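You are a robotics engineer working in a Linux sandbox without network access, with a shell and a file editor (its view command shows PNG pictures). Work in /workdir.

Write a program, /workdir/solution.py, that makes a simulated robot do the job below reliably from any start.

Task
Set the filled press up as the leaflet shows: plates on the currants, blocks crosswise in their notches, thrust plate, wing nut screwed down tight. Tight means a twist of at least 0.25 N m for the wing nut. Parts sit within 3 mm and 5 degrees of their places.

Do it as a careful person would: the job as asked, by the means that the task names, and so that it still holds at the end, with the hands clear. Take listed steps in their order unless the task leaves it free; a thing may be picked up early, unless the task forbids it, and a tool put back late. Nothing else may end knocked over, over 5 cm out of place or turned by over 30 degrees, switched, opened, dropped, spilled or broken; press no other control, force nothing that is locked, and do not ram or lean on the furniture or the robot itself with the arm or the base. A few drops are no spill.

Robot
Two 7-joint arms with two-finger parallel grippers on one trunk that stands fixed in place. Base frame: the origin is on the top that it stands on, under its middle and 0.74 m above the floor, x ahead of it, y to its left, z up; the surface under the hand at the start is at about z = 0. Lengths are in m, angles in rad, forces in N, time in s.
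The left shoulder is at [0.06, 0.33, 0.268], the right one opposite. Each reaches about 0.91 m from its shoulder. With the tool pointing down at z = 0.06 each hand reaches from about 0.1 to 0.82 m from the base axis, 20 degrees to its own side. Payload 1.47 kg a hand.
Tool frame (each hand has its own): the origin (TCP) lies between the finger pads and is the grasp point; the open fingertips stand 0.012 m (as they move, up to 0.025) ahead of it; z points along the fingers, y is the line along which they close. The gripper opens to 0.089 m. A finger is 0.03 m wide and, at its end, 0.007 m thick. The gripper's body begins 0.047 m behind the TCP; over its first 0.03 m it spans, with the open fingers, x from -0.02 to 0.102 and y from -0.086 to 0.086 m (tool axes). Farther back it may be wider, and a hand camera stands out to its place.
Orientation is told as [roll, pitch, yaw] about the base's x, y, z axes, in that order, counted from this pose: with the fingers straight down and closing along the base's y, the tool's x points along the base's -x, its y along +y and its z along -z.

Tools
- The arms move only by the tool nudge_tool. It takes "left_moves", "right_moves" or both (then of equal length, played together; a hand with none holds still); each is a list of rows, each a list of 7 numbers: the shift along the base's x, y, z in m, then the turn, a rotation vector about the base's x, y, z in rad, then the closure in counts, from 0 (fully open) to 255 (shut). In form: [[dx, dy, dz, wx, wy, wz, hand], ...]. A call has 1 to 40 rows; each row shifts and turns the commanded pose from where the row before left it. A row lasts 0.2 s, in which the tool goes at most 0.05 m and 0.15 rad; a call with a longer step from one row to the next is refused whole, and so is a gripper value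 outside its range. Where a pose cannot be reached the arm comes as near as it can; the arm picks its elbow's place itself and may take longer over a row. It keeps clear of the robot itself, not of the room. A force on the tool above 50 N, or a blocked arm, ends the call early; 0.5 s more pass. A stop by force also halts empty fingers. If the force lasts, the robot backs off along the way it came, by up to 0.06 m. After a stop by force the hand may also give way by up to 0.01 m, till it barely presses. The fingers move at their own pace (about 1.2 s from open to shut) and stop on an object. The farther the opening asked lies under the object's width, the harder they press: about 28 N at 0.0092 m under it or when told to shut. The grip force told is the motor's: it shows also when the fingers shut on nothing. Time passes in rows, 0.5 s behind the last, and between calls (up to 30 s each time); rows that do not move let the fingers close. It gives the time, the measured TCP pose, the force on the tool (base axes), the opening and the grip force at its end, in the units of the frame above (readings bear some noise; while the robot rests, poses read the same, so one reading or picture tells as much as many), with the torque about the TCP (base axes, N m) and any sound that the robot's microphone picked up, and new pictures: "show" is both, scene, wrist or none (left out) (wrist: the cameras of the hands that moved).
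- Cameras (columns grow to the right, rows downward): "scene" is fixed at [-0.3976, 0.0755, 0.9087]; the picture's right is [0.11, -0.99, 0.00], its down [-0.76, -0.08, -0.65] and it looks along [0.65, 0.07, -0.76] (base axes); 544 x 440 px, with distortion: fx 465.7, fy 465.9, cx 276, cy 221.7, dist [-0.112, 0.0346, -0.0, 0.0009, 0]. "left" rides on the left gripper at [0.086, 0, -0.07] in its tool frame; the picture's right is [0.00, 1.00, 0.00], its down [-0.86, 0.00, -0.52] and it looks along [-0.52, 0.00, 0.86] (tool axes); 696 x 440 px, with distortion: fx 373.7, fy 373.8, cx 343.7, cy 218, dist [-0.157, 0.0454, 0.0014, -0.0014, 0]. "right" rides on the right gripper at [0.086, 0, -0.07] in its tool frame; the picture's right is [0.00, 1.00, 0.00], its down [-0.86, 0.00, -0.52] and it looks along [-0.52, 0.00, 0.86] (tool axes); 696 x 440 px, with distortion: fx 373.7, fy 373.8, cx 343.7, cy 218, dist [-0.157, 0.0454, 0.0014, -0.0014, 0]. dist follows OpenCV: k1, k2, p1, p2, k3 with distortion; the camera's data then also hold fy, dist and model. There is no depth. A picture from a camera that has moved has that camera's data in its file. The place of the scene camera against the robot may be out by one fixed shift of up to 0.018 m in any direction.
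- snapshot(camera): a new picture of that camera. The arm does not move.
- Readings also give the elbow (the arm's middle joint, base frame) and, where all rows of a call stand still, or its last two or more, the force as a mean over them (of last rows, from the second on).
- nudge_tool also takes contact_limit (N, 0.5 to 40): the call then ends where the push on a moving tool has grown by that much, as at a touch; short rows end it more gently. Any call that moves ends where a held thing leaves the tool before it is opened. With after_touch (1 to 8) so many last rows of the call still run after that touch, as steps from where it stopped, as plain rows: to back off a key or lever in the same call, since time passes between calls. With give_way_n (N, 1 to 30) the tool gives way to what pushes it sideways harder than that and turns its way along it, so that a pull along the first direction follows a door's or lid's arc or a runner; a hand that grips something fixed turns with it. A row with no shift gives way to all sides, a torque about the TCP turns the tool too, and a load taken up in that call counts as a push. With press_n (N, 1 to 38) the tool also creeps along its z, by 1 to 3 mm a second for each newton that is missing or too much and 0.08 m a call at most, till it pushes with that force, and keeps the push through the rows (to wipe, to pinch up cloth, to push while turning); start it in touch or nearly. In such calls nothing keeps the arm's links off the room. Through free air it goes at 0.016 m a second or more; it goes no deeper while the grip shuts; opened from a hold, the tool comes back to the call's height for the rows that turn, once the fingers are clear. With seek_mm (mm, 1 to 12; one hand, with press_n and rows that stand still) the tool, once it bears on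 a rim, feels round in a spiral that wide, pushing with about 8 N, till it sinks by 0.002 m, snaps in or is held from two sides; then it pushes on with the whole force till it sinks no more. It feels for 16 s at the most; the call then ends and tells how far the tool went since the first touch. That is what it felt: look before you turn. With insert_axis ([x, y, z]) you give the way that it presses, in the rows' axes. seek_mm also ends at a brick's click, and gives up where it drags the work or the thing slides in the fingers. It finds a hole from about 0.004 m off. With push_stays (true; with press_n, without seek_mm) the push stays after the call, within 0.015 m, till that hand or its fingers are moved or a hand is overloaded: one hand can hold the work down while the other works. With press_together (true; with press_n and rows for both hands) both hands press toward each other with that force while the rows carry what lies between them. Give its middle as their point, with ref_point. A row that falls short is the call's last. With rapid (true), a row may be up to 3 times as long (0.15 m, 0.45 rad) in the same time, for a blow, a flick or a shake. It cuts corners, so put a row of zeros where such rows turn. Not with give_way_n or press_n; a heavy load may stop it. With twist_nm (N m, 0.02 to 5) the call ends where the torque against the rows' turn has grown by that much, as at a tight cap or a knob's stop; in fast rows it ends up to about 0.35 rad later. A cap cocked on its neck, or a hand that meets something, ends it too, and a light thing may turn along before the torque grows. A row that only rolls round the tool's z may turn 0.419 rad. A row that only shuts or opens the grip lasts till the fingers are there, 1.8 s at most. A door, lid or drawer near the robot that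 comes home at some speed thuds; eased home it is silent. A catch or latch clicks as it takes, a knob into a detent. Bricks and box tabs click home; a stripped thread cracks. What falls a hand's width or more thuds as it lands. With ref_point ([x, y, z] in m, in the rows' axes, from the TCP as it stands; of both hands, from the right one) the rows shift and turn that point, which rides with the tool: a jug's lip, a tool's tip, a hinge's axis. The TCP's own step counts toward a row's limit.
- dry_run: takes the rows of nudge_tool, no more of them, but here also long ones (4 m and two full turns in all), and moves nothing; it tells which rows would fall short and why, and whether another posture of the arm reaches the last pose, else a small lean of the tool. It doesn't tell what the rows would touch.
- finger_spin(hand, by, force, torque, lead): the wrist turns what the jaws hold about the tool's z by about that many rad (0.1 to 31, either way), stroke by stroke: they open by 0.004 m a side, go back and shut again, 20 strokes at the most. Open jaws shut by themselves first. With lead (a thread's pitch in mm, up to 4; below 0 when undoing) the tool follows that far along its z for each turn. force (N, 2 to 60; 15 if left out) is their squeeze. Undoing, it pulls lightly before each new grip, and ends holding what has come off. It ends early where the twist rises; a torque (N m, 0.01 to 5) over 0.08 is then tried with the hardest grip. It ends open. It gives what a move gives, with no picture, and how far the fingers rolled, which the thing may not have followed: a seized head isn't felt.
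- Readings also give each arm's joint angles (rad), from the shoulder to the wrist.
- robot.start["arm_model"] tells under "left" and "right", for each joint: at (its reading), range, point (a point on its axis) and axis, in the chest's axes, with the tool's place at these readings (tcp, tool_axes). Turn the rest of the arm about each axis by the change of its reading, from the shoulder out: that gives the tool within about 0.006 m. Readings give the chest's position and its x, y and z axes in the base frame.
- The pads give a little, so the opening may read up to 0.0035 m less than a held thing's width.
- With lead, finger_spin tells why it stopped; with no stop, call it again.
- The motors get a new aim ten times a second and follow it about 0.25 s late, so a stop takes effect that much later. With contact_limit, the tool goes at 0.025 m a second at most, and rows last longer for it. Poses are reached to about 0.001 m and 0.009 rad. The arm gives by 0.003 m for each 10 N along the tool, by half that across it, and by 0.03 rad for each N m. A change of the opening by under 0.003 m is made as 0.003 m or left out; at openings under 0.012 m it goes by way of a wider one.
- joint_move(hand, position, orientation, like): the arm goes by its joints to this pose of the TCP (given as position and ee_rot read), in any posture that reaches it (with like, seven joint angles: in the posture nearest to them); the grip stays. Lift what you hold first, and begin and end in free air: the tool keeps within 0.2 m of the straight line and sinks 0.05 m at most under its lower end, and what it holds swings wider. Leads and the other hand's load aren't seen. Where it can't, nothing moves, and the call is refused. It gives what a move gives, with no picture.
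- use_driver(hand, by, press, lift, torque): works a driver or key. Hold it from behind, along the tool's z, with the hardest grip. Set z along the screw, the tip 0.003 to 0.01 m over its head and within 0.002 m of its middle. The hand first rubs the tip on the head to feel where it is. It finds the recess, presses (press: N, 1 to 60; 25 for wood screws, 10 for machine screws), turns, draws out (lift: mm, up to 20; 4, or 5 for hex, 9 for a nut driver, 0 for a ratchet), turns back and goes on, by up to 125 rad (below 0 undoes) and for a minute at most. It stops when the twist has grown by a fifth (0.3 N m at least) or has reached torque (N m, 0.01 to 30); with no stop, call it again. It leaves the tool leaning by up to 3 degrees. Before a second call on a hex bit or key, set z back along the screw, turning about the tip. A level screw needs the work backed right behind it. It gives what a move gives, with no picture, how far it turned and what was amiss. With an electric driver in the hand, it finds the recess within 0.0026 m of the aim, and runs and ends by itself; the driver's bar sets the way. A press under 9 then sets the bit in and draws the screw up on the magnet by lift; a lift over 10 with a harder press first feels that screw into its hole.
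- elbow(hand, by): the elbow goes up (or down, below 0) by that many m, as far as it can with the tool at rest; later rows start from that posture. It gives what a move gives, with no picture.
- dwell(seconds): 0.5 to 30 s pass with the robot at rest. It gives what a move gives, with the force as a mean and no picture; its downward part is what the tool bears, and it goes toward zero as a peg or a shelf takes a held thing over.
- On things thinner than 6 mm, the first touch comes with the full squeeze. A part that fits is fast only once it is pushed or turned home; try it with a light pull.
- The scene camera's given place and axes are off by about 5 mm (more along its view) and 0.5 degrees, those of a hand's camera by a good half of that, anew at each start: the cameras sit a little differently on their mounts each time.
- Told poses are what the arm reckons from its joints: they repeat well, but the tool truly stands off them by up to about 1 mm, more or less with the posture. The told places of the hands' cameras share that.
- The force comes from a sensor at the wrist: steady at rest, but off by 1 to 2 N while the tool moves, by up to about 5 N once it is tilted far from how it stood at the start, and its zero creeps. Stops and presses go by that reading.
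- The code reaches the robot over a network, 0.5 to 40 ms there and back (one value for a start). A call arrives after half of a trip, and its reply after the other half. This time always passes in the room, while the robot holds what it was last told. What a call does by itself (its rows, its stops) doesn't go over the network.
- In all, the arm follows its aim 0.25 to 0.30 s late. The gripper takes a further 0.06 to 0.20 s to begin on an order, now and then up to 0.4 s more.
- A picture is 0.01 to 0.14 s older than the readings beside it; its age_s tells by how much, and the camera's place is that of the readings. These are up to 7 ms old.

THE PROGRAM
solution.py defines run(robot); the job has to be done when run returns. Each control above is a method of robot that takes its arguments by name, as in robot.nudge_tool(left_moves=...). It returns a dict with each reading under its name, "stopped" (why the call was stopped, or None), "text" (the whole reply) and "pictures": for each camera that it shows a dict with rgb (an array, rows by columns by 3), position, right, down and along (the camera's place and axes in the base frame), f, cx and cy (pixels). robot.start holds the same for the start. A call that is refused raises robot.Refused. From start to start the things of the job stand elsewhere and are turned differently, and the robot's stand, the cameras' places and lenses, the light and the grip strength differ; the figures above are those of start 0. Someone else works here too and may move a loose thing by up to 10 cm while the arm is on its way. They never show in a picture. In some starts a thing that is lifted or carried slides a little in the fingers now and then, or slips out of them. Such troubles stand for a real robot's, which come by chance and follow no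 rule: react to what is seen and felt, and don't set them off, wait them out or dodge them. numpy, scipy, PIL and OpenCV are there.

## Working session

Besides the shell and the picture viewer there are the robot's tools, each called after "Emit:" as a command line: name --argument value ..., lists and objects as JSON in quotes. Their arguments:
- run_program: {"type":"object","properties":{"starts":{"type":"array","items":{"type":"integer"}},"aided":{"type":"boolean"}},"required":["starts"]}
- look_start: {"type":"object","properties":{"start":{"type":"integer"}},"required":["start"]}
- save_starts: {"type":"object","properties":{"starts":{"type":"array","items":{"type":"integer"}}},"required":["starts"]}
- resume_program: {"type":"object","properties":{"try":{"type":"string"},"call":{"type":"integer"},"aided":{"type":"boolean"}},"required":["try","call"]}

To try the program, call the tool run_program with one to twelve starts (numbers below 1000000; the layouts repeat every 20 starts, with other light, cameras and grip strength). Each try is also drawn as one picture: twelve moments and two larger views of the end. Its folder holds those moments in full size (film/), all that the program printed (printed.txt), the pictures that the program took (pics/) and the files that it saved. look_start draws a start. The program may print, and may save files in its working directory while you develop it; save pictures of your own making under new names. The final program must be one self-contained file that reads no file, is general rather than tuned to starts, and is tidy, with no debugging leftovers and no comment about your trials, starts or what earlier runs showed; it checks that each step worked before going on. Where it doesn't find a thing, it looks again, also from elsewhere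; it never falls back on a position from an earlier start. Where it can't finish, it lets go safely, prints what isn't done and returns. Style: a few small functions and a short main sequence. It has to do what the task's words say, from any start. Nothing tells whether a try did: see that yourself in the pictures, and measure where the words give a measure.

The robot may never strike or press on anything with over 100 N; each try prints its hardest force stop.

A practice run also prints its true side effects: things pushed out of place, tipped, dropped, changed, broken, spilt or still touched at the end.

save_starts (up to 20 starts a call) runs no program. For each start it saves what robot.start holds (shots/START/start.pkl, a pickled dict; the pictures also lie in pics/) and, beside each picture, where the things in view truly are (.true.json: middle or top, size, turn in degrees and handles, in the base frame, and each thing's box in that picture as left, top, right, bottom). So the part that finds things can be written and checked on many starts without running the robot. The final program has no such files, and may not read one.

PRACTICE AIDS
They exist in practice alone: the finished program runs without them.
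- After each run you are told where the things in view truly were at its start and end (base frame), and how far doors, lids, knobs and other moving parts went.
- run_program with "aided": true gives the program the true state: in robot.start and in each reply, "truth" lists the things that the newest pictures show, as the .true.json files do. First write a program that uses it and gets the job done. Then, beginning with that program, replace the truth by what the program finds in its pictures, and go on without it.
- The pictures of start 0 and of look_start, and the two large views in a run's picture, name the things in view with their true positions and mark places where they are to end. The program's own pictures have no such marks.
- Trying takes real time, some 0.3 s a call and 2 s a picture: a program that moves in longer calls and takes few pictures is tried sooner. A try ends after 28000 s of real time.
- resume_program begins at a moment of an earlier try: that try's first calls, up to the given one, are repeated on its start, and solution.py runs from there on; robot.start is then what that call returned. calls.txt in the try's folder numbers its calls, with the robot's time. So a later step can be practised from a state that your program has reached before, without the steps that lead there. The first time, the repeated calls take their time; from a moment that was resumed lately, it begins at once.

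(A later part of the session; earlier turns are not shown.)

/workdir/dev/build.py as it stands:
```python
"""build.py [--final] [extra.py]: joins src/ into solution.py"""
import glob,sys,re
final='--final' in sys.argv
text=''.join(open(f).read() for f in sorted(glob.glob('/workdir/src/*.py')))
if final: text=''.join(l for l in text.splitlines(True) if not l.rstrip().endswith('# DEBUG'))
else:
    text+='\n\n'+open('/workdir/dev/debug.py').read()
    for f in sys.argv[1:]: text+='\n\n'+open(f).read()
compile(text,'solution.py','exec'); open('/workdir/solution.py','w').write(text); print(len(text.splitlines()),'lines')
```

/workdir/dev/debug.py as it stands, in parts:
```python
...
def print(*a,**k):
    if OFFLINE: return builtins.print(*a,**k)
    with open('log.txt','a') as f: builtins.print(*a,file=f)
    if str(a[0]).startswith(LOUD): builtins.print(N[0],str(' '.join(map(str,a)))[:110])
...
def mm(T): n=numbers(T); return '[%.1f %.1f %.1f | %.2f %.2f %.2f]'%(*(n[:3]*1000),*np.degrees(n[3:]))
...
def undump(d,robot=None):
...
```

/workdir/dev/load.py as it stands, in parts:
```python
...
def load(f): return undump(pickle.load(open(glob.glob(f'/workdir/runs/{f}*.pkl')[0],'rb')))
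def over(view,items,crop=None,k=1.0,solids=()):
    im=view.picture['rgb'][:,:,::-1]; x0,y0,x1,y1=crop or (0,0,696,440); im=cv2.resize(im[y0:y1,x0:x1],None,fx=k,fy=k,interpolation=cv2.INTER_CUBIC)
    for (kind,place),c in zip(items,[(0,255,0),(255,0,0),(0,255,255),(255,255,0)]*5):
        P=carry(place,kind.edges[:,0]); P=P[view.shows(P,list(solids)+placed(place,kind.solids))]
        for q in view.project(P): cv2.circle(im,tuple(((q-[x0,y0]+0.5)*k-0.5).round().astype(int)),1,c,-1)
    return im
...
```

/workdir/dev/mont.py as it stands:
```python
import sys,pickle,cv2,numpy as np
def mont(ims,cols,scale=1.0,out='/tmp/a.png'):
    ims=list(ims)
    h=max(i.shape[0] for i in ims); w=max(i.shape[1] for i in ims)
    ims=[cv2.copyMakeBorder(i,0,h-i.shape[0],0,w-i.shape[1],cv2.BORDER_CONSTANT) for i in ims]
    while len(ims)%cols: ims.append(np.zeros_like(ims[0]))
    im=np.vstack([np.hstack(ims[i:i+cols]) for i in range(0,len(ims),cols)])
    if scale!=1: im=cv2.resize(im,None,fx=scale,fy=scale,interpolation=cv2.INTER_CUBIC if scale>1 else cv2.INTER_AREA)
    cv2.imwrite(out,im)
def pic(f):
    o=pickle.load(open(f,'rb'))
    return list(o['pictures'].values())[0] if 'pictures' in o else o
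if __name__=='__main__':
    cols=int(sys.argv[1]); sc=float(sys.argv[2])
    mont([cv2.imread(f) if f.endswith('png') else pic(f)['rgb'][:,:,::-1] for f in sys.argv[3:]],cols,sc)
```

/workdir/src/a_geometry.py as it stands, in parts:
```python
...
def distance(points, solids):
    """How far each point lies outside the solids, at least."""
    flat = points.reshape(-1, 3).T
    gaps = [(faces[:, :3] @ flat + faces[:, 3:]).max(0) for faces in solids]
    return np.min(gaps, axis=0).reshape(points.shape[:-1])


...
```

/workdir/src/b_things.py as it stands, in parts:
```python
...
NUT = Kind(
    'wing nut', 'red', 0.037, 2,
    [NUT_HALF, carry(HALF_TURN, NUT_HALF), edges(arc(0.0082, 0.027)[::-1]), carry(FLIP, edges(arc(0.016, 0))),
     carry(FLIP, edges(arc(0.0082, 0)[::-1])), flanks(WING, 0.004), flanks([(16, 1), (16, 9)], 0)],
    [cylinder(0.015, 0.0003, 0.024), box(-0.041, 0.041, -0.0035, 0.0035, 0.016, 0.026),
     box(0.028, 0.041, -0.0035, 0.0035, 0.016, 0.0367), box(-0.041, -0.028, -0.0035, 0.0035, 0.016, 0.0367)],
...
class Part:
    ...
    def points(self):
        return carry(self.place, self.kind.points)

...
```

```bash
cd /workdir; (python3 dev/exam.py '027_start162/0066' '027_start164/' '026*/' > /tmp/x1.txt 2>&1 &  python3 dev/exam.py '023_start13*/' '024*/' > /tmp/x2.txt 2>&1; wait); grep -v hunted /tmp/x1.txt /tmp/x2.txt | cut -c13-200
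```

```text
026_start159/0312_examine.pkl wing nut [707.0 404.9 0.0 | 0.00 0.00 0.00]
    -> [('wing nut', '[709.5 398.3 14.5 | -63.65 -1.27 85.10]')]     31s
027_start162/0066_examine.pkl pressing plate [433.5 430.9 0.0 | 0.00 0.00 0.00]
    -> [('pressing plate', '[308.4 536.0 30.6 | -12.03 -0.14 135.92]')]     27s
027_start164/0087_examine.pkl press block [431.3 179.6 0.0 | -70.12 0.00 0.00]
    -> [('press block', '[356.1 122.0 0.0 | -65.32 0.00 0.00]')]     28s
027_start164/0311_examine.pkl thrust plate [577.0 133.9 0.0 | 0.00 0.00 0.00]
    -> [('thrust plate', '[592.9 128.2 0.7 | 135.98 -0.05 0.16]')]     29s
027_start164/0331_examine.pkl thrust plate [582.2 108.6 0.0 | 0.00 0.00 0.00]
    -> [('thrust plate', '[573.9 123.1 0.9 | 21.08 0.21 -0.24]')]     31s
023_start130/0065_examine.pkl pressing plate [637.2 306.8 0.0 | 0.00 0.00 0.00]
    -> [('pressing plate', '[653.5 306.4 0.0 | -169.12 0.19 0.11]')]     27s
023_start130/0272_examine.pkl wing nut [694.7 495.6 0.0 | 0.00 0.00 0.00]
    -> [('wing nut', '[693.4 495.1 -0.4 | 59.68 -0.40 0.14]')]     32s
023_start137/0043_examine.pkl pressing plate [562.8 105.1 0.0 | -37.49 0.00 0.00]
    -> [('thrust plate', '[804.0 36.9 0.0 | 0.09 0.00 0.00]'), ('pressing plate', '[641.7 139.5 -0.0 | -36.32 0.00 0.00]')]     43s
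023_start138/0087_examine.pkl press block [217.0 -66.0 -0.0 | -11.11 0.00 0.00]
    -> [('press block', '[153.8 -51.3 -0.5 | 169.58 0.47 -0.18]')]     27s
023_start138/0289_examine.pkl thrust plate [446.0 -45.4 226.6 | 59.51 -1.53 2.20]
    -> [('thrust plate', '[448.9 -41.5 197.9 | 179.67 2.01 0.80]')]     32s
024_start121/0258_examine.pkl press block [296.5 180.5 -0.0 | -81.65 0.00 0.00]
    -> [('press block', '[268.4 251.5 -0.0 | 71.17 0.00 0.00]')]     26s
```

```bash
cd /workdir; python3 dev/build.py
```

```text
1637 lines
```

Emit:
run_program --starts '[162]'

```text
start 162: the program ran to its end; ended at 1018 s after 476 calls; force stops 0; side effects: none; picture: runs/028_start162/film.png
truly, at the start (base frame, m): pressing plate middle [0.431, 0.384, 0.016], turned 135.0 degrees; pressing plate middle [0.542, 0.452, 0.016], turned -14.0 degrees; press block middle [0.22, 0.17, 0.012], turned 129.0 degrees; press block middle [0.275, 0.353, 0.012], turned 64.0 degrees; press block middle [0.185, 0.062, 0.012], turned -55.0 degrees; press block middle [0.096, -0.129, 0.012], turned -5.0 degrees; press block middle [0.394, -0.088, 0.012], turned -57.0 degrees; press block middle [0.289, -0.14, 0.012], turned 119.0 degrees; thrust plate middle [0.737, 0.495, 0.009], turned -19.0 degrees; wing nut middle [0.629, 0.553, 0.018], turned -93.0 degrees; juice dish middle [0.417, 0.078, 0.013], turned -135.0 degrees
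truly, at the end (base frame, m): pressing plate middle [0.393, 0.244, 0.14], turned 45.0 degrees; pressing plate middle [0.442, 0.195, 0.14], turned -135.0 degrees; press block middle [0.395, 0.195, 0.186], turned -44.0 degrees; press block middle [0.439, 0.242, 0.186], turned 136.0 degrees; press block middle [0.394, 0.241, 0.172], turned 45.0 degrees; press block middle [0.44, 0.196, 0.172], turned 45.0 degrees; press block middle [0.44, 0.242, 0.158], turned -45.0 degrees; press block middle [0.395, 0.196, 0.158], turned 135.0 degrees; thrust plate middle [0.418, 0.219, 0.207], turned -36.0 degrees; wing nut middle [0.417, 0.219, 0.234], turned 5.0 degrees
160 SLIP press block [160] [274.7 352.4 35.2 | 63.77 0.00 0.00]
160 Trying again: the press block slipped out of the fingers.
200 SLIP press block [200] [222.3 172.2 35.0 | -50.99 -0.40 -8.59]
200 Trying again: the press block slipped out of the fingers.
225 SLIP press block [225] [171.4 16.8 168.9 | -121.18 -22.41 -9.59]
225 Trying again: the press block slipped out of the fingers.
234 BRING left press block tipped [102.6 68.9 9.9 | 14.35 0.09 89.13] [234]
295 Trying again: the press block was not between the fingers.
355 SLIP wing nut [355] [629.8 554.6 35.1 | -92.88 -0.29 0.11]
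355 Trying again: the wing nut slipped out of the fingers.
473 The press is set up and the wing nut is tight.
```

```bash
cd /workdir/runs/028_start162; tail -32 log.txt | cut -c1-160; grep -n -B3 -A25 "BRING" log.txt | cut -c1-170
```

```text
  closed False 0.0319 0.032
SLIP wing nut [355] [629.8 554.6 35.1 | -92.88 -0.29 0.11]
   call 355 nudge_tool stopped: stopped in row 4 (left hand): the held thing left the tool; the commanded pose is now the measured one
Trying again: the wing nut slipped out of the fingers.
  hunted [('0.98', '[629.5 552.7 -1.1 | 86.78 0.34 -0.28]'), ('0.98', '[629.5 552.7 -1.1 | -93.22 -0.39 0.27]'), ('0.98', '[629.4 552.6 -1.1 | 86.78 0.44 -0.12]
  examined ['[629.9 552.4 -1.1 | 86.81 0.92 -1.01]']
TAKE wing nut [364] 1 1
  seen [629.9 551.4 0.9 | 86.65 0.71 -0.74] was off by [-1.1 -0.1 1.9 | -0.16 -0.21 0.27]
  closed False 0.0319 0.032
  held [1.0 -0.6 -32.3 | -0.48 -1.57 0.02] share 0.80
  held [-0.4 -0.4 -31.3 | 0.36 -1.42 -0.02] share 0.72
  held [2.1 -0.7 -32.8 | 0.85 -2.88 0.00] share 0.76
  drift 0.88 [-0.4 -0.5 0.2 | -0.02 0.00 0.00]
  down True [0.1 0.3 -0.2 | 0.07 0.10 -0.07] [-0.6  0.2 -1.5] [-0.03 -0.09 -0.03] [381]
  turned in False [0.2 0.6 226.1 | -165.44 -0.19 -0.07] [-0.04 -0.08  0.04] [382]
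  caught True [0.2 0.7 226.1 | -165.55 -0.07 -0.07] [ 1.3 -3.3 -1.8] [383]
  drift 0.89 [-0.1 0.0 0.8 | -0.02 0.00 0.00]
  lies [1.0 0.6 227.0 | -167.58 0.05 -0.44] share 0.98 [417.2 218.0 227.0 | 57.21 0.05 -0.44]
  nut [0.7 0.7 227.7 | 12.37 0.22 0.38] 0.98 [389]
   call 460 nudge_tool stopped: stopped in row 10 (left hand): the torque grew by the amount asked; the commanded pose is now the measured one
  twist [ 0.   -0.07  0.  ] [461]
  twist [-0.04 -0.06 -0.01] [462]
  twist [-0.02 -0.07  0.25] [463]
  twist [-0.03 -0.09  0.32] [464]
  twist [-0.02 -0.02  0.32] [465]
  twist [ 0.   -0.07  0.38] [466]
  twist [-0.04 -0.08  0.38] [467]
  twist [-0.04 -0.06  0.43] [468]
  twist [-0.05 -0.07  0.49] [469]
  twist [-0.01 -0.08  0.56] [470]
  nut [-0.8 0.9 215.5 | 140.04 -0.60 0.57] 0.94 [473]
The press is set up and the wing nut is tight.
101-  hunted [('0.85', '[102.6 68.9 9.9 | 14.35 0.09 89.13]'), ('0.85', '[102.6 68.9 9.9 | 14.35 0.09 89.10]'), ('0.85', '[102.6 68.9 9.9 | 14.35 0.09 89.09]'), ('0.85', 
102-  examined ['[102.6 68.9 9.9 | 14.35 0.09 89.13]']
103-TAKE press block [234] 1 0
104:BRING left press block tipped [102.6 68.9 9.9 | 14.35 0.09 89.13] [234]
105-  seen [102.9 69.3 9.7 | 14.36 0.01 89.72] was off by [0.3 -0.2 -0.3 | 0.09 0.01 0.58]
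106-  closed False 0.0239 0.024
107-  held [27.8 -12.0 -39.0 | 0.00 25.78 -90.00] share 0.00
108-  held [27.8 -12.0 -39.0 | 0.00 25.78 -90.00] share 0.00
109-  held [27.8 -12.0 -39.0 | 0.00 25.78 -90.00] share 0.00
110-  closed False 0.0201 0.02
111-  held [-15.4 0.2 -34.1 | 0.30 27.40 1.57] share 0.70
112-  held [-15.4 0.2 -34.1 | 0.30 27.40 1.57] share 0.00
113-  drift 0.76 [-0.3 0.3 1.7 | 0.02 0.00 0.00]
114-  lies [261.3 70.3 -0.4 | -104.42 0.24 -0.32] share 0.89 [281.5 -14.8 -0.4 | 120.37 0.24 -0.32]
115-TAKE press block [280] 1 1
116-  seen [282.3 -15.5 -0.4 | 120.38 0.24 -0.32] was off by [-1.0 -0.3 0.0 | 0.01 0.00 0.00]
117-  closed False 0.0 0.02
118-Trying again: the press block was not between the fingers.
119-  hunted []
120-  examined ['[247.4 -83.1 -0.0 | 127.88 0.00 0.00]']
121-TAKE press block [304] 1 1
122-  seen [247.9 -83.3 -0.0 | 127.92 0.00 0.00] was off by [-0.5 -0.3 -0.0 | 0.04 0.00 0.00]
123-  closed False 0.0201 0.02
124-  held [-38.1 -0.4 -37.2 | -0.27 -0.32 0.01] share 0.86
125-  held [-37.7 -0.3 -38.6 | -0.23 -2.23 0.00] share 0.75
126-  held [-37.6 -0.3 -38.7 | -0.19 -2.36 -0.01] share 0.82
127-  drift 0.88 [0.1 0.3 0.2 | 0.04 0.00 0.00]
128-  down True [-0.9 -0.2 0.5 | 0.37 0.27 -0.19] [-0.6  0.4  1. ] [-0.03 -0.03 -0.01] [320]
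129-  drift 0.84 [0.2 0.3 0.5 | 0.02 0.00 0.00]
```

View /workdir/runs/028_start162/film.png

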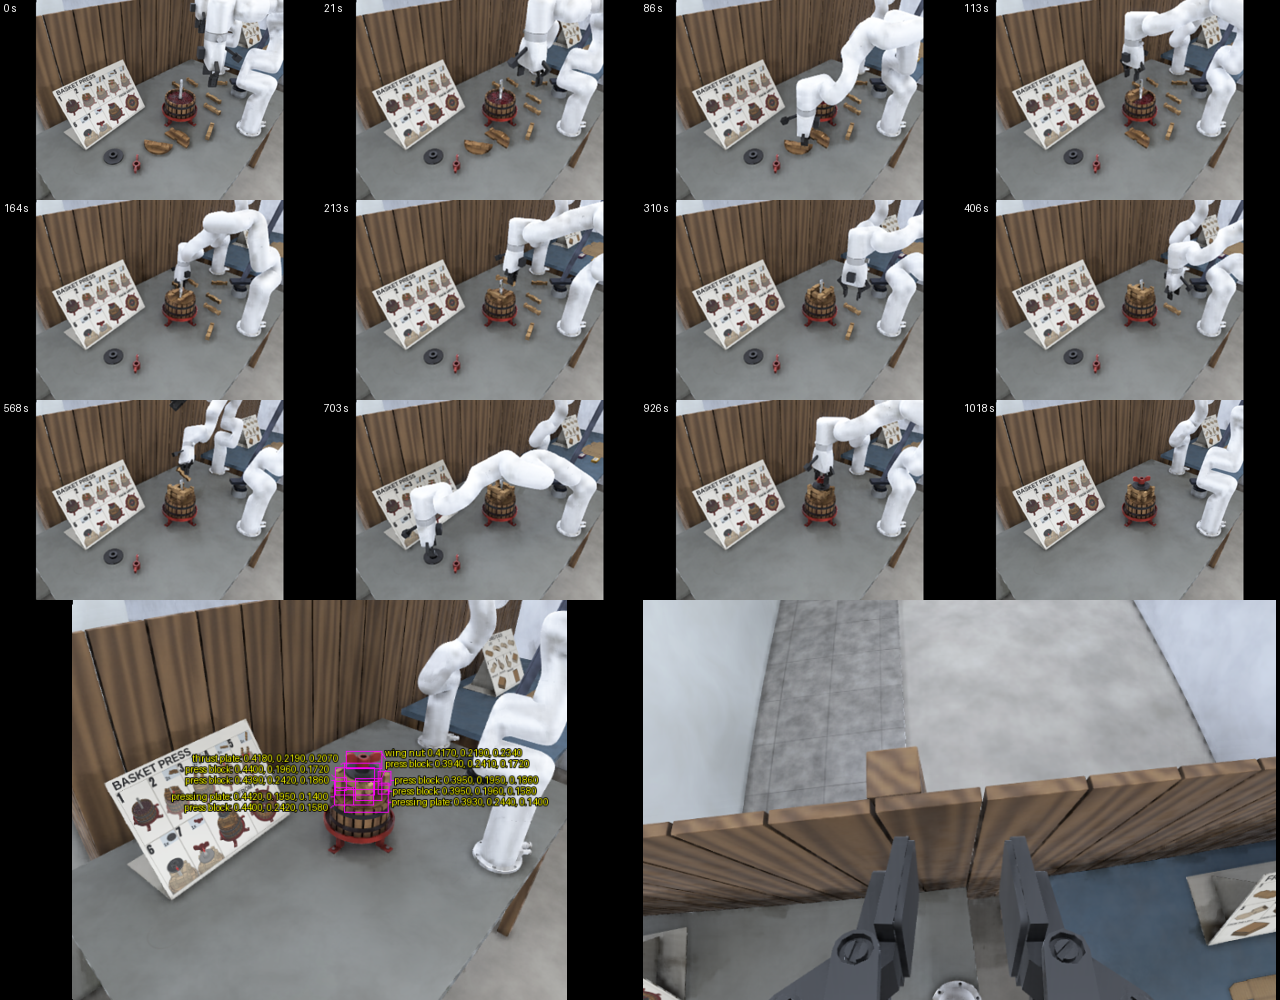

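Emit:
run_program --starts '[181,183,186,188,190,192,197,198]'

```text
start 181: the program ran to its end; ended at 747 s after 370 calls; force stops 0; side effects: none; picture: runs/029_start181/film.png
truly, at the start (base frame, m): pressing plate middle [0.476, 0.49, 0.016], turned 127.0 degrees; pressing plate middle [0.551, 0.327, 0.016], turned -164.0 degrees; press block middle [0.47, -0.12, 0.012], turned -5.0 degrees; press block middle [0.214, 0.116, 0.012], turned -60.0 degrees; press block middle [0.33, 0.051, 0.012], turned 120.0 degrees; press block middle [0.28, 0.273, 0.012], turned 99.0 degrees; press block middle [0.322, -0.1, 0.012], turned -152.0 degrees; press block middle [0.139, -0.115, 0.012], turned 114.0 degrees; thrust plate middle [0.622, 0.567, 0.009], turned -6.0 degrees; wing nut middle [0.762, 0.486, 0.018], turned -72.0 degrees; juice dish middle [0.417, 0.078, 0.013], turned -135.0 degrees
truly, at the end (base frame, m): pressing plate middle [0.442, 0.195, 0.14], turned -135.0 degrees; pressing plate middle [0.393, 0.243, 0.14], turned 45.0 degrees; press block middle [0.44, 0.197, 0.172], turned 45.0 degrees; press block middle [0.394, 0.196, 0.186], turned -45.0 degrees; press block middle [0.395, 0.196, 0.158], turned 135.0 degrees; press block middle [0.44, 0.242, 0.186], turned 135.0 degrees; press block middle [0.44, 0.242, 0.158], turned -45.0 degrees; press block middle [0.394, 0.242, 0.172], turned -135.0 degrees; thrust plate middle [0.418, 0.219, 0.207], turned -45.0 degrees; wing nut middle [0.417, 0.219, 0.234], turned 12.0 degrees
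187 BRING right press block  [279.7 274.1 0.0 | -81.03 0.00 0.00] [187]
367 The press is set up and the wing nut is tight.

start 183: the program ran to its end; ended at 754 s after 359 calls; force stops 0; side effects: none; picture: runs/029_start183/film.png
truly, at the start (base frame, m): pressing plate middle [0.389, 0.378, 0.016], turned -142.0 degrees; pressing plate middle [0.561, 0.338, 0.016], turned -135.0 degrees; press block middle [0.27, 0.272, 0.012], turned -118.0 degrees; press block middle [0.567, 0.231, 0.012], turned 37.0 degrees; press block middle [0.489, -0.086, 0.012], turned 74.0 degrees; press block middle [0.321, 0.01, 0.012], turned -128.0 degrees; press block middle [0.172, 0.121, 0.012], turned 20.0 degrees; press block middle [0.355, -0.139, 0.012], turned -129.0 degrees; thrust plate middle [0.666, 0.488, 0.009], turned -94.0 degrees; wing nut middle [0.479, 0.479, 0.018], turned 74.0 degrees
truly, at the end (base frame, m): pressing plate middle [0.393, 0.243, 0.14], turned 45.0 degrees; pressing plate middle [0.442, 0.195, 0.14], turned -135.0 degrees; press block middle [0.439, 0.242, 0.186], turned -44.0 degrees; press block middle [0.394, 0.242, 0.172], turned 46.0 degrees; press block middle [0.44, 0.197, 0.172], turned 45.0 degrees; press block middle [0.44, 0.242, 0.158], turned 135.0 degrees; press block middle [0.394, 0.196, 0.186], turned 136.0 degrees; press block middle [0.395, 0.197, 0.158], turned -45.0 degrees; thrust plate middle [0.417, 0.22, 0.207], turned -141.0 degrees; wing nut middle [0.417, 0.219, 0.234], turned -168.0 degrees
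186 Trying again: the press block was not between the fingers.
356 The press is set up and the wing nut is tight.

start 186: the program ran to its end; ended at 1460 s after 481 calls; force stops 0; side effects: none; picture: runs/029_start186/film.png
truly, at the start (base frame, m): pressing plate middle [0.389, 0.39, 0.016], turned -146.0 degrees; pressing plate middle [0.751, 0.486, 0.016], turned 32.0 degrees; press block middle [0.279, -0.178, 0.012], turned -46.0 degrees; press block middle [0.234, 0.176, 0.012], turned 93.0 degrees; press block middle [0.4, -0.075, 0.012], turned -74.0 degrees; press block middle [0.259, 0.062, 0.012], turned 19.0 degrees; press block middle [0.352, -0.162, 0.012], turned -32.0 degrees; press block middle [0.109, -0.096, 0.012], turned -146.0 degrees; thrust plate middle [0.636, 0.586, 0.009], turned -164.0 degrees; wing nut middle [0.561, 0.306, 0.018], turned -150.0 degrees; juice dish middle [0.417, 0.078, 0.013], turned -135.0 degrees
truly, at the end (base frame, m): pressing plate middle [0.393, 0.244, 0.14], turned 45.0 degrees; pressing plate middle [0.442, 0.195, 0.14], turned -135.0 degrees; press block middle [0.44, 0.197, 0.172], turned 45.0 degrees; press block middle [0.44, 0.242, 0.186], turned -46.0 degrees; press block middle [0.44, 0.242, 0.158], turned -45.0 degrees; press block middle [0.395, 0.197, 0.158], turned 135.0 degrees; press block middle [0.395, 0.243, 0.172], turned 45.0 degrees; press block middle [0.394, 0.197, 0.186], turned -46.0 degrees; thrust plate middle [0.417, 0.22, 0.207], turned 150.0 degrees; wing nut middle [0.719, 0.345, 0.022], turned 49.0 degrees
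163 SLIP press block [163] [275.8 2.6 214.6 | 78.24 -0.39 0.00]
163 Trying again: the press block slipped out of the fingers.
248 SLIP wing nut [248] [568.1 291.7 245.5 | -125.15 11.66 8.85]
248 Trying again: the wing nut slipped out of the fingers.
259 Trying again: neither hand can get at the wing nut.
268 Trying again: neither hand can get at the wing nut.
278 Trying again: neither hand can get at the wing nut.
288 Trying again: neither hand can get at the wing nut.
298 Trying again: neither hand can get at the wing nut.
308 Trying again: neither hand can get at the wing nut.
318 Trying again: neither hand can get at the wing nut.
328 Trying again: neither hand can get at the wing nut.
338 Trying again: neither hand can get at the wing nut.
348 Trying again: neither hand can get at the wing nut.
358 Trying again: neither hand can get at the wing nut.
368 Trying again: neither hand can get at the wing nut.
378 Trying again: neither hand can get at the wing nut.
388 Trying again: neither hand can get at the wing nut.
398 Trying again: neither hand can get at the wing nut.
408 Trying again: neither hand can get at the wing nut.
418 Trying again: neither hand can get at the wing nut.
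428 Trying again: neither hand can get at the wing nut.
438 Trying again: neither hand can get at the wing nut.
448 Trying again: neither hand can get at the wing nut.
458 Trying again: neither hand can get at the wing nut.
468 Trying again: neither hand can get at the wing nut.
478 Trying again: neither hand can get at the wing nut.
478 Not done: wing nut; the step keeps failing.

start 188: the program ran to its end; ended at 1304 s after 585 calls; force stops 0; side effects: none; picture: runs/029_start188/film.png
truly, at the start (base frame, m): pressing plate middle [0.496, 0.495, 0.016], turned -102.0 degrees; pressing plate middle [0.635, 0.366, 0.016], turned 173.0 degrees; press block middle [0.224, 0.295, 0.012], turned -92.0 degrees; press block middle [0.196, 0.131, 0.012], turned -99.0 degrees; press block middle [0.082, 0.059, 0.012], turned 112.0 degrees; press block middle [0.355, -0.01, 0.012], turned -3.0 degrees; press block middle [0.363, -0.176, 0.012], turned -139.0 degrees; press block middle [0.205, -0.061, 0.012], turned -156.0 degrees; thrust plate middle [0.688, 0.596, 0.009], turned 51.0 degrees; wing nut middle [0.755, 0.494, 0.018], turned 44.0 degrees; juice dish middle [0.417, 0.078, 0.013], turned -135.0 degrees
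truly, at the end (base frame, m): pressing plate middle [0.442, 0.195, 0.14], turned -135.0 degrees; pressing plate middle [0.393, 0.244, 0.14], turned 45.0 degrees; press block middle [0.395, 0.196, 0.186], turned 136.0 degrees; press block middle [0.394, 0.241, 0.172], turned -134.0 degrees; press block middle [0.439, 0.242, 0.186], turned 136.0 degrees; press block middle [0.439, 0.242, 0.158], turned 135.0 degrees; press block middle [0.44, 0.197, 0.172], turned -134.0 degrees; press block middle [0.394, 0.196, 0.158], turned -45.0 degrees; thrust plate middle [0.418, 0.219, 0.207], turned 6.0 degrees; wing nut middle [0.417, 0.219, 0.234], turned -161.0 degrees
99 SLIP press block [99] [204.6 -61.9 34.7 | 23.72 0.00 0.00]
99 Trying again: the press block slipped out of the fingers.
175 Trying again: the press block needs another grip.
198 BRING right press block  [82.8 58.9 -0.0 | 112.37 0.00 0.00] [198]
212 SLIP press block [212] [166.4 58.6 48.9 | -66.03 2.05 -13.54]
212 Trying again: the press block slipped out of the fingers.
213 Trying again: the right arm was stopped on its way.
226 BRING left press block tipped [134.7 49.5 9.3 | -52.03 0.01 90.22] [226]
305 SLIP thrust plate [305] [693.4 545.6 89.3 | 174.59 0.43 -0.26]
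305 Trying again: the thrust plate slipped out of the fingers.
347 SLIP wing nut [347] [751.9 472.3 60.3 | -135.38 -0.99 0.07]
347 Trying again: the wing nut slipped out of the fingers.
354 BRING left wing nut tipped [791.9 475.2 16.2 | 36.31 -11.53 89.53] [354]
365 SLIP wing nut [365] [791.1 419.0 99.4 | -147.94 12.47 -86.48]
365 Trying again: the wing nut slipped out of the fingers.
372 SHOVE left [792.6 450.5 14.7 | 48.07 16.09 85.56] [854.4 440.1 30.8 | 93.07 0.00 -28.65] [-0.0999 -0.0054  0. 
383 SHOVE left [778.2 444.6 13.6 | 65.72 15.06 87.00] [834.2 435.9 30.8 | 88.22 0.00 -28.65] [-0.1     0.0031  0. 
392 BRING left wing nut tipped [726.7 441.9 12.4 | 75.80 13.95 82.53] [392]
466 SLIP wing nut [466] [327.9 -90.5 102.8 | 120.14 -0.54 0.01]
466 Trying again: the wing nut slipped out of the fingers.
582 The press is set up and the wing nut is tight.

start 190: the program ran to its end; ended at 1071 s after 490 calls; force stops 0; side effects: none; picture: runs/029_start190/film.png
truly, at the start (base frame, m): pressing plate middle [0.52, 0.465, 0.016], turned 135.0 degrees; pressing plate middle [0.654, 0.315, 0.016], turned -160.0 degrees; press block middle [0.224, 0.226, 0.012], turned 11.0 degrees; press block middle [0.159, 0.105, 0.012], turned -55.0 degrees; press block middle [0.276, 0.06, 0.012], turned -114.0 degrees; press block middle [0.318, -0.077, 0.012], turned 33.0 degrees; press block middle [0.172, -0.036, 0.012], turned -28.0 degrees; thrust plate middle [0.356, 0.392, 0.009], turned -59.0 degrees; wing nut middle [0.756, 0.578, 0.018], turned 39.0 degrees; juice dish middle [0.417, 0.078, 0.013], turned -135.0 degrees
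truly, at the end (base frame, m): pressing plate middle [0.442, 0.195, 0.14], turned -135.0 degrees; pressing plate middle [0.393, 0.244, 0.14], turned 45.0 degrees; press block middle [0.395, 0.195, 0.186], turned 136.0 degrees; press block middle [0.394, 0.241, 0.172], turned 46.0 degrees; press block middle [0.395, 0.196, 0.158], turned -45.0 degrees; press block middle [0.44, 0.241, 0.158], turned 135.0 degrees; press block middle [0.44, 0.241, 0.186], turned -45.0 degrees; press block middle [0.44, 0.196, 0.172], turned -134.0 degrees; thrust plate middle [0.418, 0.219, 0.207], turned -103.0 degrees; wing nut middle [0.417, 0.219, 0.234], turned 179.0 degrees
57 SLIP pressing plate [57] [603.6 295.2 130.6 | 152.25 -0.55 0.92]
57 Trying again: the pressing plate slipped out of the fingers.
141 SLIP press block [141] [183.1 -92.4 120.5 | -31.03 -7.65 -4.29]
141 Trying again: the press block slipped out of the fingers.
163 SLIP press block [163] [247.5 -63.5 230.9 | 4.18 -0.50 -6.58]
163 Trying again: the press block slipped out of the fingers.
255 BRING left press block tipped [221.1 -108.8 9.5 | -133.84 -0.12 90.00] [255]
345 BRING left wing nut  [758.8 578.8 -0.0 | 39.42 0.00 0.00] [345]
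355 Trying again: the wing nut was not between the fingers.
362 BRING left wing nut  [793.0 527.3 -1.0 | -141.24 0.33 0.09] [362]
487 The press is set up and the wing nut is tight.

start 192: the program ran to its end; ended at 839 s after 400 calls; force stops 0; side effects: none; picture: runs/029_start192/film.png
truly, at the start (base frame, m): pressing plate middle [0.294, 0.38, 0.016], turned 55.0 degrees; pressing plate middle [0.585, 0.295, 0.016], turned 38.0 degrees; press block middle [0.223, 0.11, 0.012], turned -114.0 degrees; press block middle [0.161, -0.161, 0.012], turned -117.0 degrees; press block middle [0.146, -0.002, 0.012], turned 106.0 degrees; press block middle [0.205, 0.207, 0.012], turned 20.0 degrees; press block middle [0.367, -0.158, 0.012], turned -144.0 degrees; press block middle [0.453, -0.025, 0.012], turned -120.0 degrees; thrust plate middle [0.59, 0.499, 0.009], turned -174.0 degrees; wing nut middle [0.736, 0.411, 0.018], turned -92.0 degrees; juice dish middle [0.382, 0.042, 0.013], turned -135.0 degrees
truly, at the end (base frame, m): pressing plate middle [0.358, 0.208, 0.14], turned 45.0 degrees; pressing plate middle [0.407, 0.159, 0.14], turned -135.0 degrees; press block middle [0.359, 0.207, 0.172], turned -135.0 degrees; press block middle [0.405, 0.207, 0.186], turned -45.0 degrees; press block middle [0.405, 0.161, 0.172], turned -135.0 degrees; press block middle [0.359, 0.161, 0.186], turned -45.0 degrees; press block middle [0.36, 0.161, 0.158], turned -45.0 degrees; press block middle [0.405, 0.206, 0.158], turned -45.0 degrees; thrust plate middle [0.382, 0.185, 0.207], turned 144.0 degrees; wing nut middle [0.382, 0.184, 0.234], turned 14.0 degrees
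160 BRING left press block  [161.7 -162.4 0.0 | -116.74 0.00 0.00] [160]
171 Trying again: the press block was not between the fingers.
185 Trying again: the left arm finds no clear way.
208 BRING right press block  [205.9 205.8 0.0 | -159.71 0.00 0.00] [208]
397 The press is set up and the wing nut is tight.

start 197: the program ran to its end; ended at 814 s after 419 calls; force stops 0; side effects: none; picture: runs/029_start197/film.png
truly, at the start (base frame, m): pressing plate middle [0.564, 0.108, 0.016], turned -38.0 degrees; pressing plate middle [0.691, -0.124, 0.016], turned -34.0 degrees; press block middle [0.318, 0.117, 0.012], turned 41.0 degrees; press block middle [0.247, -0.06, 0.012], turned 89.0 degrees; press block middle [0.32, -0.002, 0.012], turned -114.0 degrees; press block middle [0.25, -0.189, 0.012], turned -135.0 degrees; press block middle [0.128, 0.006, 0.012], turned -137.0 degrees; press block middle [0.114, -0.131, 0.012], turned 129.0 degrees; thrust plate middle [0.804, 0.037, 0.009], turned 14.0 degrees; wing nut middle [0.678, -0.021, 0.018], turned -1.0 degrees; juice dish middle [0.35, -0.14, 0.013], turned 180.0 degrees
truly, at the end (base frame, m): pressing plate middle [0.45, -0.005, 0.14], turned 0.0 degrees; pressing plate middle [0.451, -0.074, 0.14], turned -180.0 degrees; press block middle [0.418, -0.04, 0.158], turned 90.0 degrees; press block middle [0.482, -0.04, 0.158], turned 90.0 degrees; press block middle [0.483, -0.04, 0.186], turned -90.0 degrees; press block middle [0.451, -0.072, 0.172], turned -179.0 degrees; press block middle [0.419, -0.041, 0.186], turned -89.0 degrees; press block middle [0.451, -0.008, 0.172], turned -179.0 degrees; thrust plate middle [0.451, -0.041, 0.207], turned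 -24.0 degrees; wing nut middle [0.45, -0.04, 0.234], turned -13.0 degrees
45 BRING right pressing plate  [689.1 -127.5 0.0 | -33.78 0.00 0.00] [45]
181 BRING left press block  [127.3 7.1 0.0 | -137.23 0.00 0.00] [181]
219 BRING left press block  [318.7 -1.8 0.0 | 66.08 0.00 0.00] [219]
260 BRING left thrust plate  [805.3 36.0 -0.0 | 0.19 0.00 0.00] [260]
416 The press is set up and the wing nut is tight.

start 198: the program ran to its end; ended at 1170 s after 535 calls; force stops 0; side effects: none; picture: runs/029_start198/film.png
truly, at the start (base frame, m): pressing plate middle [0.665, 0.031, 0.016], turned 114.0 degrees; pressing plate middle [0.63, -0.132, 0.016], turned 167.0 degrees; press block middle [0.324, 0.051, 0.012], turned -37.0 degrees; press block middle [0.452, 0.116, 0.012], turned 151.0 degrees; press block middle [0.217, -0.066, 0.012], turned 169.0 degrees; press block middle [0.179, 0.033, 0.012], turned 8.0 degrees; press block middle [0.225, -0.207, 0.012], turned -61.0 degrees; press block middle [0.147, -0.181, 0.012], turned -82.0 degrees; thrust plate middle [0.781, 0.203, 0.009], turned -73.0 degrees; wing nut middle [0.78, -0.129, 0.018], turned -72.0 degrees; juice dish middle [0.35, -0.14, 0.013], turned 180.0 degrees
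truly, at the end (base frame, m): pressing plate middle [0.45, -0.074, 0.14], turned 180.0 degrees; pressing plate middle [0.45, -0.005, 0.14], turned 0.0 degrees; press block middle [0.417, -0.039, 0.186], turned -92.0 degrees; press block middle [0.45, -0.008, 0.172], turned 179.0 degrees; press block middle [0.417, -0.039, 0.158], turned -91.0 degrees; press block middle [0.481, -0.04, 0.158], turned 89.0 degrees; press block middle [0.448, -0.072, 0.172], turned -2.0 degrees; press block middle [0.481, -0.041, 0.186], turned 88.0 degrees; thrust plate middle [0.45, -0.041, 0.207], turned -28.0 degrees; wing nut middle [0.45, -0.04, 0.234], turned -40.0 degrees
153 BRING left press block  [147.4 -181.1 -0.0 | -82.31 0.00 0.00] [153]
183 SLIP press block [183] [211.8 -133.4 79.4 | 116.67 0.42 2.12]
183 Trying again: the press block slipped out of the fingers.
195 BRING right press block  [324.6 51.1 -0.0 | -37.52 0.00 0.00] [195]
209 SLIP press block [209] [409.5 199.6 179.1 | -7.38 -2.53 5.85]
209 Trying again: the press block slipped out of the fingers.
241 BRING left press block tipped [205.9 -126.6 9.7 | -77.50 -0.04 90.10] [241]
325 SLIP thrust plate [325] [648.1 225.9 284.4 | 92.29 -0.63 -3.61]
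325 Trying again: the thrust plate slipped out of the fingers.
334 BRING left thrust plate tipped [663.6 223.8 18.1 | -86.90 0.46 179.83] [334]
368 SLIP thrust plate [368] [596.3 109.7 61.8 | 149.75 -1.04 -0.43]
368 Trying again: the thrust plate slipped out of the fingers.
402 BRING left wing nut  [778.5 -127.3 -0.0 | 107.27 0.00 0.00] [402]
532 The press is set up and the wing nut is tight.
```

```bash
cd /workdir/runs; grep -A8 "SLIP wing" 029_start186/log.txt | cut -c1-200; echo; grep -E "  lies|  down|twist|  nut|turned|caught|^press" 029_start198/log.txt | cut -c1-110; echo; grep -B2 -A6 "stopped on its way" 029_start188/log.txt | cut -c1-200; grep -B8 -A3 "no clear way" 029_start192/log.txt | cut -c1-200
```

```text
SLIP wing nut [248] [568.1 291.7 245.5 | -125.15 11.66 8.85]
   call 248 nudge_tool stopped: stopped in row 15 (left hand): the held thing left the tool; the commanded pose is now the measured one
   call 248 ['heard: thud']
Trying again: the wing nut slipped out of the fingers.
  hunted [('0.70', '[702.7 352.3 12.5 | 50.90 21.19 57.76]'), ('0.72', '[701.9 353.1 13.5 | 50.64 21.47 60.48]'), ('0.59', '[700.4 354.9 17.7 | 54.31 16.02 60.21]')]
  examined ['[701.9 353.1 13.5 | 50.64 21.47 60.48]']
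TAKE wing nut [259] 1 0
Trying again: neither hand can get at the wing nut.
  hunted [('0.41', '[535.9 240.5 58.6 | -39.68 -34.50 -3.65]')]

press 0.92 [450.0 -39.6 -0.0 | -0.07 0.00 0.00] mount [-1.6 -2.5 -2.9 | -0.24 -0.25 -0.42]
  turned [450.0 -39.6 -0.0 | 179.93 0.00 0.00]
  down True [0.3 -0.3 -0.0 | -0.14 -0.04 0.11] [0.2 0.2 0.7] [ 0.   -0.07  0.  ] [42]
  lies [-0.0 31.8 123.9 | -0.03 -0.11 0.11] share 0.94 [449.9 -71.3 123.9 | 179.90 -0.11 0.11]
  down True [0.1 -0.4 0.2 | 0.47 -0.05 -0.05] [0.3 0.2 0.4] [-0.05 -0.05 -0.01] [64]
  lies [-0.3 -32.1 123.7 | -179.71 0.11 0.35] share 0.96 [450.3 -7.5 123.7 | 0.22 0.11 0.35]
  down True [0.0 -0.0 -0.2 | 0.11 -0.13 -0.31] [0.1 0.  0.6] [ 0.02  0.02 -0.01] [85]
  lies [31.9 0.0 146.0 | -89.71 0.40 -0.05] share 0.85 [418.1 -39.6 146.0 | 90.22 0.40 -0.05]
  down True [0.1 0.0 -0.4 | 0.08 0.32 0.07] [0.1 0.2 0.6] [-0.04  0.01 -0.01] [107]
  lies [-31.8 0.1 145.4 | -89.97 0.36 -0.00] share 0.88 [481.8 -39.6 145.4 | 89.96 0.36 -0.00]
  down True [0.5 -0.2 -0.3 | 0.30 -0.09 -0.22] [0.2 0.1 0.3] [-0.03  0.03 -0.01] [128]
  lies [0.2 -32.3 159.9 | 0.34 0.50 -0.28] share 0.93 [449.8 -7.2 159.9 | -179.73 0.50 -0.28]
  down True [-0.7 -0.3 0.4 | -0.34 0.03 -0.05] [-0.1  0.3  1. ] [-0.03  0.01 -0.02] [149]
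  lies [-0.3 31.4 159.4 | -0.20 0.02 0.41] share 0.89 [450.3 -71.0 159.4 | 179.73 0.02 0.41]
  lies [260.3 70.3 0.8 | -60.18 0.76 -0.53] share 0.81 [189.5 -109.5 0.8 | 119.75 0.76 -0.53]
  down True [0.0 0.4 -0.3 | 0.06 0.08 0.05] [-0.2  0.4  0.5] [-0.06 -0.01 -0.02] [237]
  lies [32.2 -0.2 173.4 | -89.75 0.04 0.21] share 0.93 [417.8 -39.3 173.4 | 90.18 0.04 0.21]
  lies [210.6 -1.8 0.7 | 119.69 1.26 -0.15] share 0.87 [239.4 -37.5 0.7 | -60.38 1.26 -0.15]
  down True [-0.2 0.9 0.2 | -0.18 -0.16 0.40] [-0.4  0.5  1. ] [-0.03 -0.01 -0.02] [311]
  lies [-31.3 0.0 173.4 | -90.33 0.14 -0.02] share 0.93 [481.3 -39.6 173.4 | 89.60 0.14 -0.02]
  down True [-0.8 0.2 -0.2 | 0.22 -0.38 0.08] [ 0.  -0.1 -2.7] [-0.02 -0.02  0.  ] [398]
  lies [0.1 1.4 198.4 | -89.39 0.21 0.19] share 0.86 [449.9 -41.0 198.4 | 90.54 0.21 0.19]
  lies [-286.1 -165.4 -0.2 | -59.79 -0.26 0.10] share 0.99 [736.3 125.5 -0.2 | 120.14 -0.26 0.10]
  down True [0.1 -0.6 -0.1 | -0.07 -0.23 -0.38] [ 0.7  0.  -1.4] [-0.04  0.   -0.01] [438]
  turned in False [0.1 0.8 226.9 | -150.09 -0.23 -0.26] [0.04 0.03 0.03] [439]
  caught True [0.1 0.8 226.9 | -150.32 -0.23 -0.21] [ 3.8 -3.3 -1.5] [440]
  lies [1.2 0.7 227.3 | -154.22 0.28 0.96] share 0.96 [448.8 -40.2 227.3 | 25.71 0.28 0.96]
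  nut [1.8 0.9 227.9 | 25.69 -0.72 -0.86] 0.96 [446]
  twist [ 0.01 -0.06  0.  ] [518]
  twist [-0.02 -0.06  0.19] [519]
  twist [-0.01 -0.01  0.27] [520]
  twist [-0.01 -0.03  0.29] [521]
  twist [ 0.   -0.07  0.33] [522]
  twist [ 0.02 -0.04  0.34] [523]
  twist [ 0.05 -0.05  0.38] [524]
  twist [ 0.01 -0.05  0.4 ] [525]
  twist [ 0.01 -0.02  0.43] [526]
  twist [-0.01 -0.07  0.45] [527]
  twist [-0.02 -0.05  0.5 ] [528]
  twist [-0.04 -0.06  0.52] [529]
  nut [-0.5 1.4 215.8 | 139.76 -0.31 0.32] 0.90 [532]

Trying again: the press block slipped out of the fingers.
   call 213 joint_move stopped: stopped (right hand): the held thing left the tool; the commanded pose is now the measured one
Trying again: the right arm was stopped on its way.
  hunted [('0.99', '[134.7 49.5 9.3 | -52.01 0.03 90.18]'), ('0.99', '[134.7 49.5 9.3 | -52.02 0.02 90.15]'), ('0.99', '[134.7 49.5 9.3 | -52.03 0.01 90.22]'), ('0.99', '[115.8 34.7 9.3 | 127.98 -0.04
  examined ['[134.7 49.5 9.3 | -52.03 0.01 90.22]']
TAKE press block [226] 1 0
BRING left press block tipped [134.7 49.5 9.3 | -52.03 0.01 90.22] [226]
  seen [133.9 50.4 8.9 | -51.95 0.27 89.85] was off by [-1.2 -0.4 0.0 | -0.26 0.08 -0.37]
  closed False 0.0241 0.024
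BRING left press block  [161.7 -162.4 0.0 | -116.74 0.00 0.00] [160]
  seen [161.1 -161.0 0.0 | -116.75 0.00 0.00] was off by [-1.0 -1.2 0.0 | -0.01 0.00 0.00]
  closed False 0.0 0.02
Trying again: the press block was not between the fingers.
  hunted []
  examined ['[205.9 205.8 0.0 | -159.71 0.00 0.00]', '[234.2 -180.9 -0.0 | -117.57 0.00 0.00]']
TAKE press block [182] 2 1
   REFUSED joint_move it found no way there; nothing moved
Trying again: the left arm finds no clear way.
TAKE press block [185] 2 1
  seen [233.6 -181.2 -0.0 | -117.50 0.00 0.00] was off by [0.6 -0.4 0.0 | 0.08 0.00 0.00]
  closed False 0.02 0.02
```

```bash
cd /workdir; cat > /tmp/g.py <<'E'
exec(open('/workdir/dev/load.py').read())
f=sorted(glob.glob('/workdir/runs/029_start186/*_examine.pkl'))[2]
b=undump(pickle.load(open(f,'rb'))); nut=[p for p in b.loose if p.kind is NUT][0]; print(mm(nut.place))
ims=[over(v,[(NUT,nut.place)]) for v in b.views]
end=cv2.imread('/workdir/runs/029_start186/film.png')[600:1000,70:570]
ims=ims[:3]+[cv2.resize(end,(696,440))]
cv2.imwrite('/tmp/v.png',cv2.resize(np.vstack([np.hstack(ims[:2]),np.hstack(ims[2:4])]),None,fx=0.8,fy=0.8,interpolation=cv2.INTER_AREA))
print(distance(nut.points(),b.room[:1]).round(3))
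E
python3 /tmp/g.py
```

```text
[701.9 353.1 13.5 | 50.64 21.47 60.48]
[0.018 0.022 0.018 0.013 0.012 0.008 0.007 0.008 0.002 0.001 0.015 0.023 0.012 0.018 0.004 0.011 0.013 0.003 0.012 0.016 0.012 0.021 0.037 0.027 0.029 0.017 0.015 0.011 0.002 0.001 0.005 0.006 0.015
 0.017 0.022 0.016 0.011 0.01  0.007 0.016 0.02  0.023]
```

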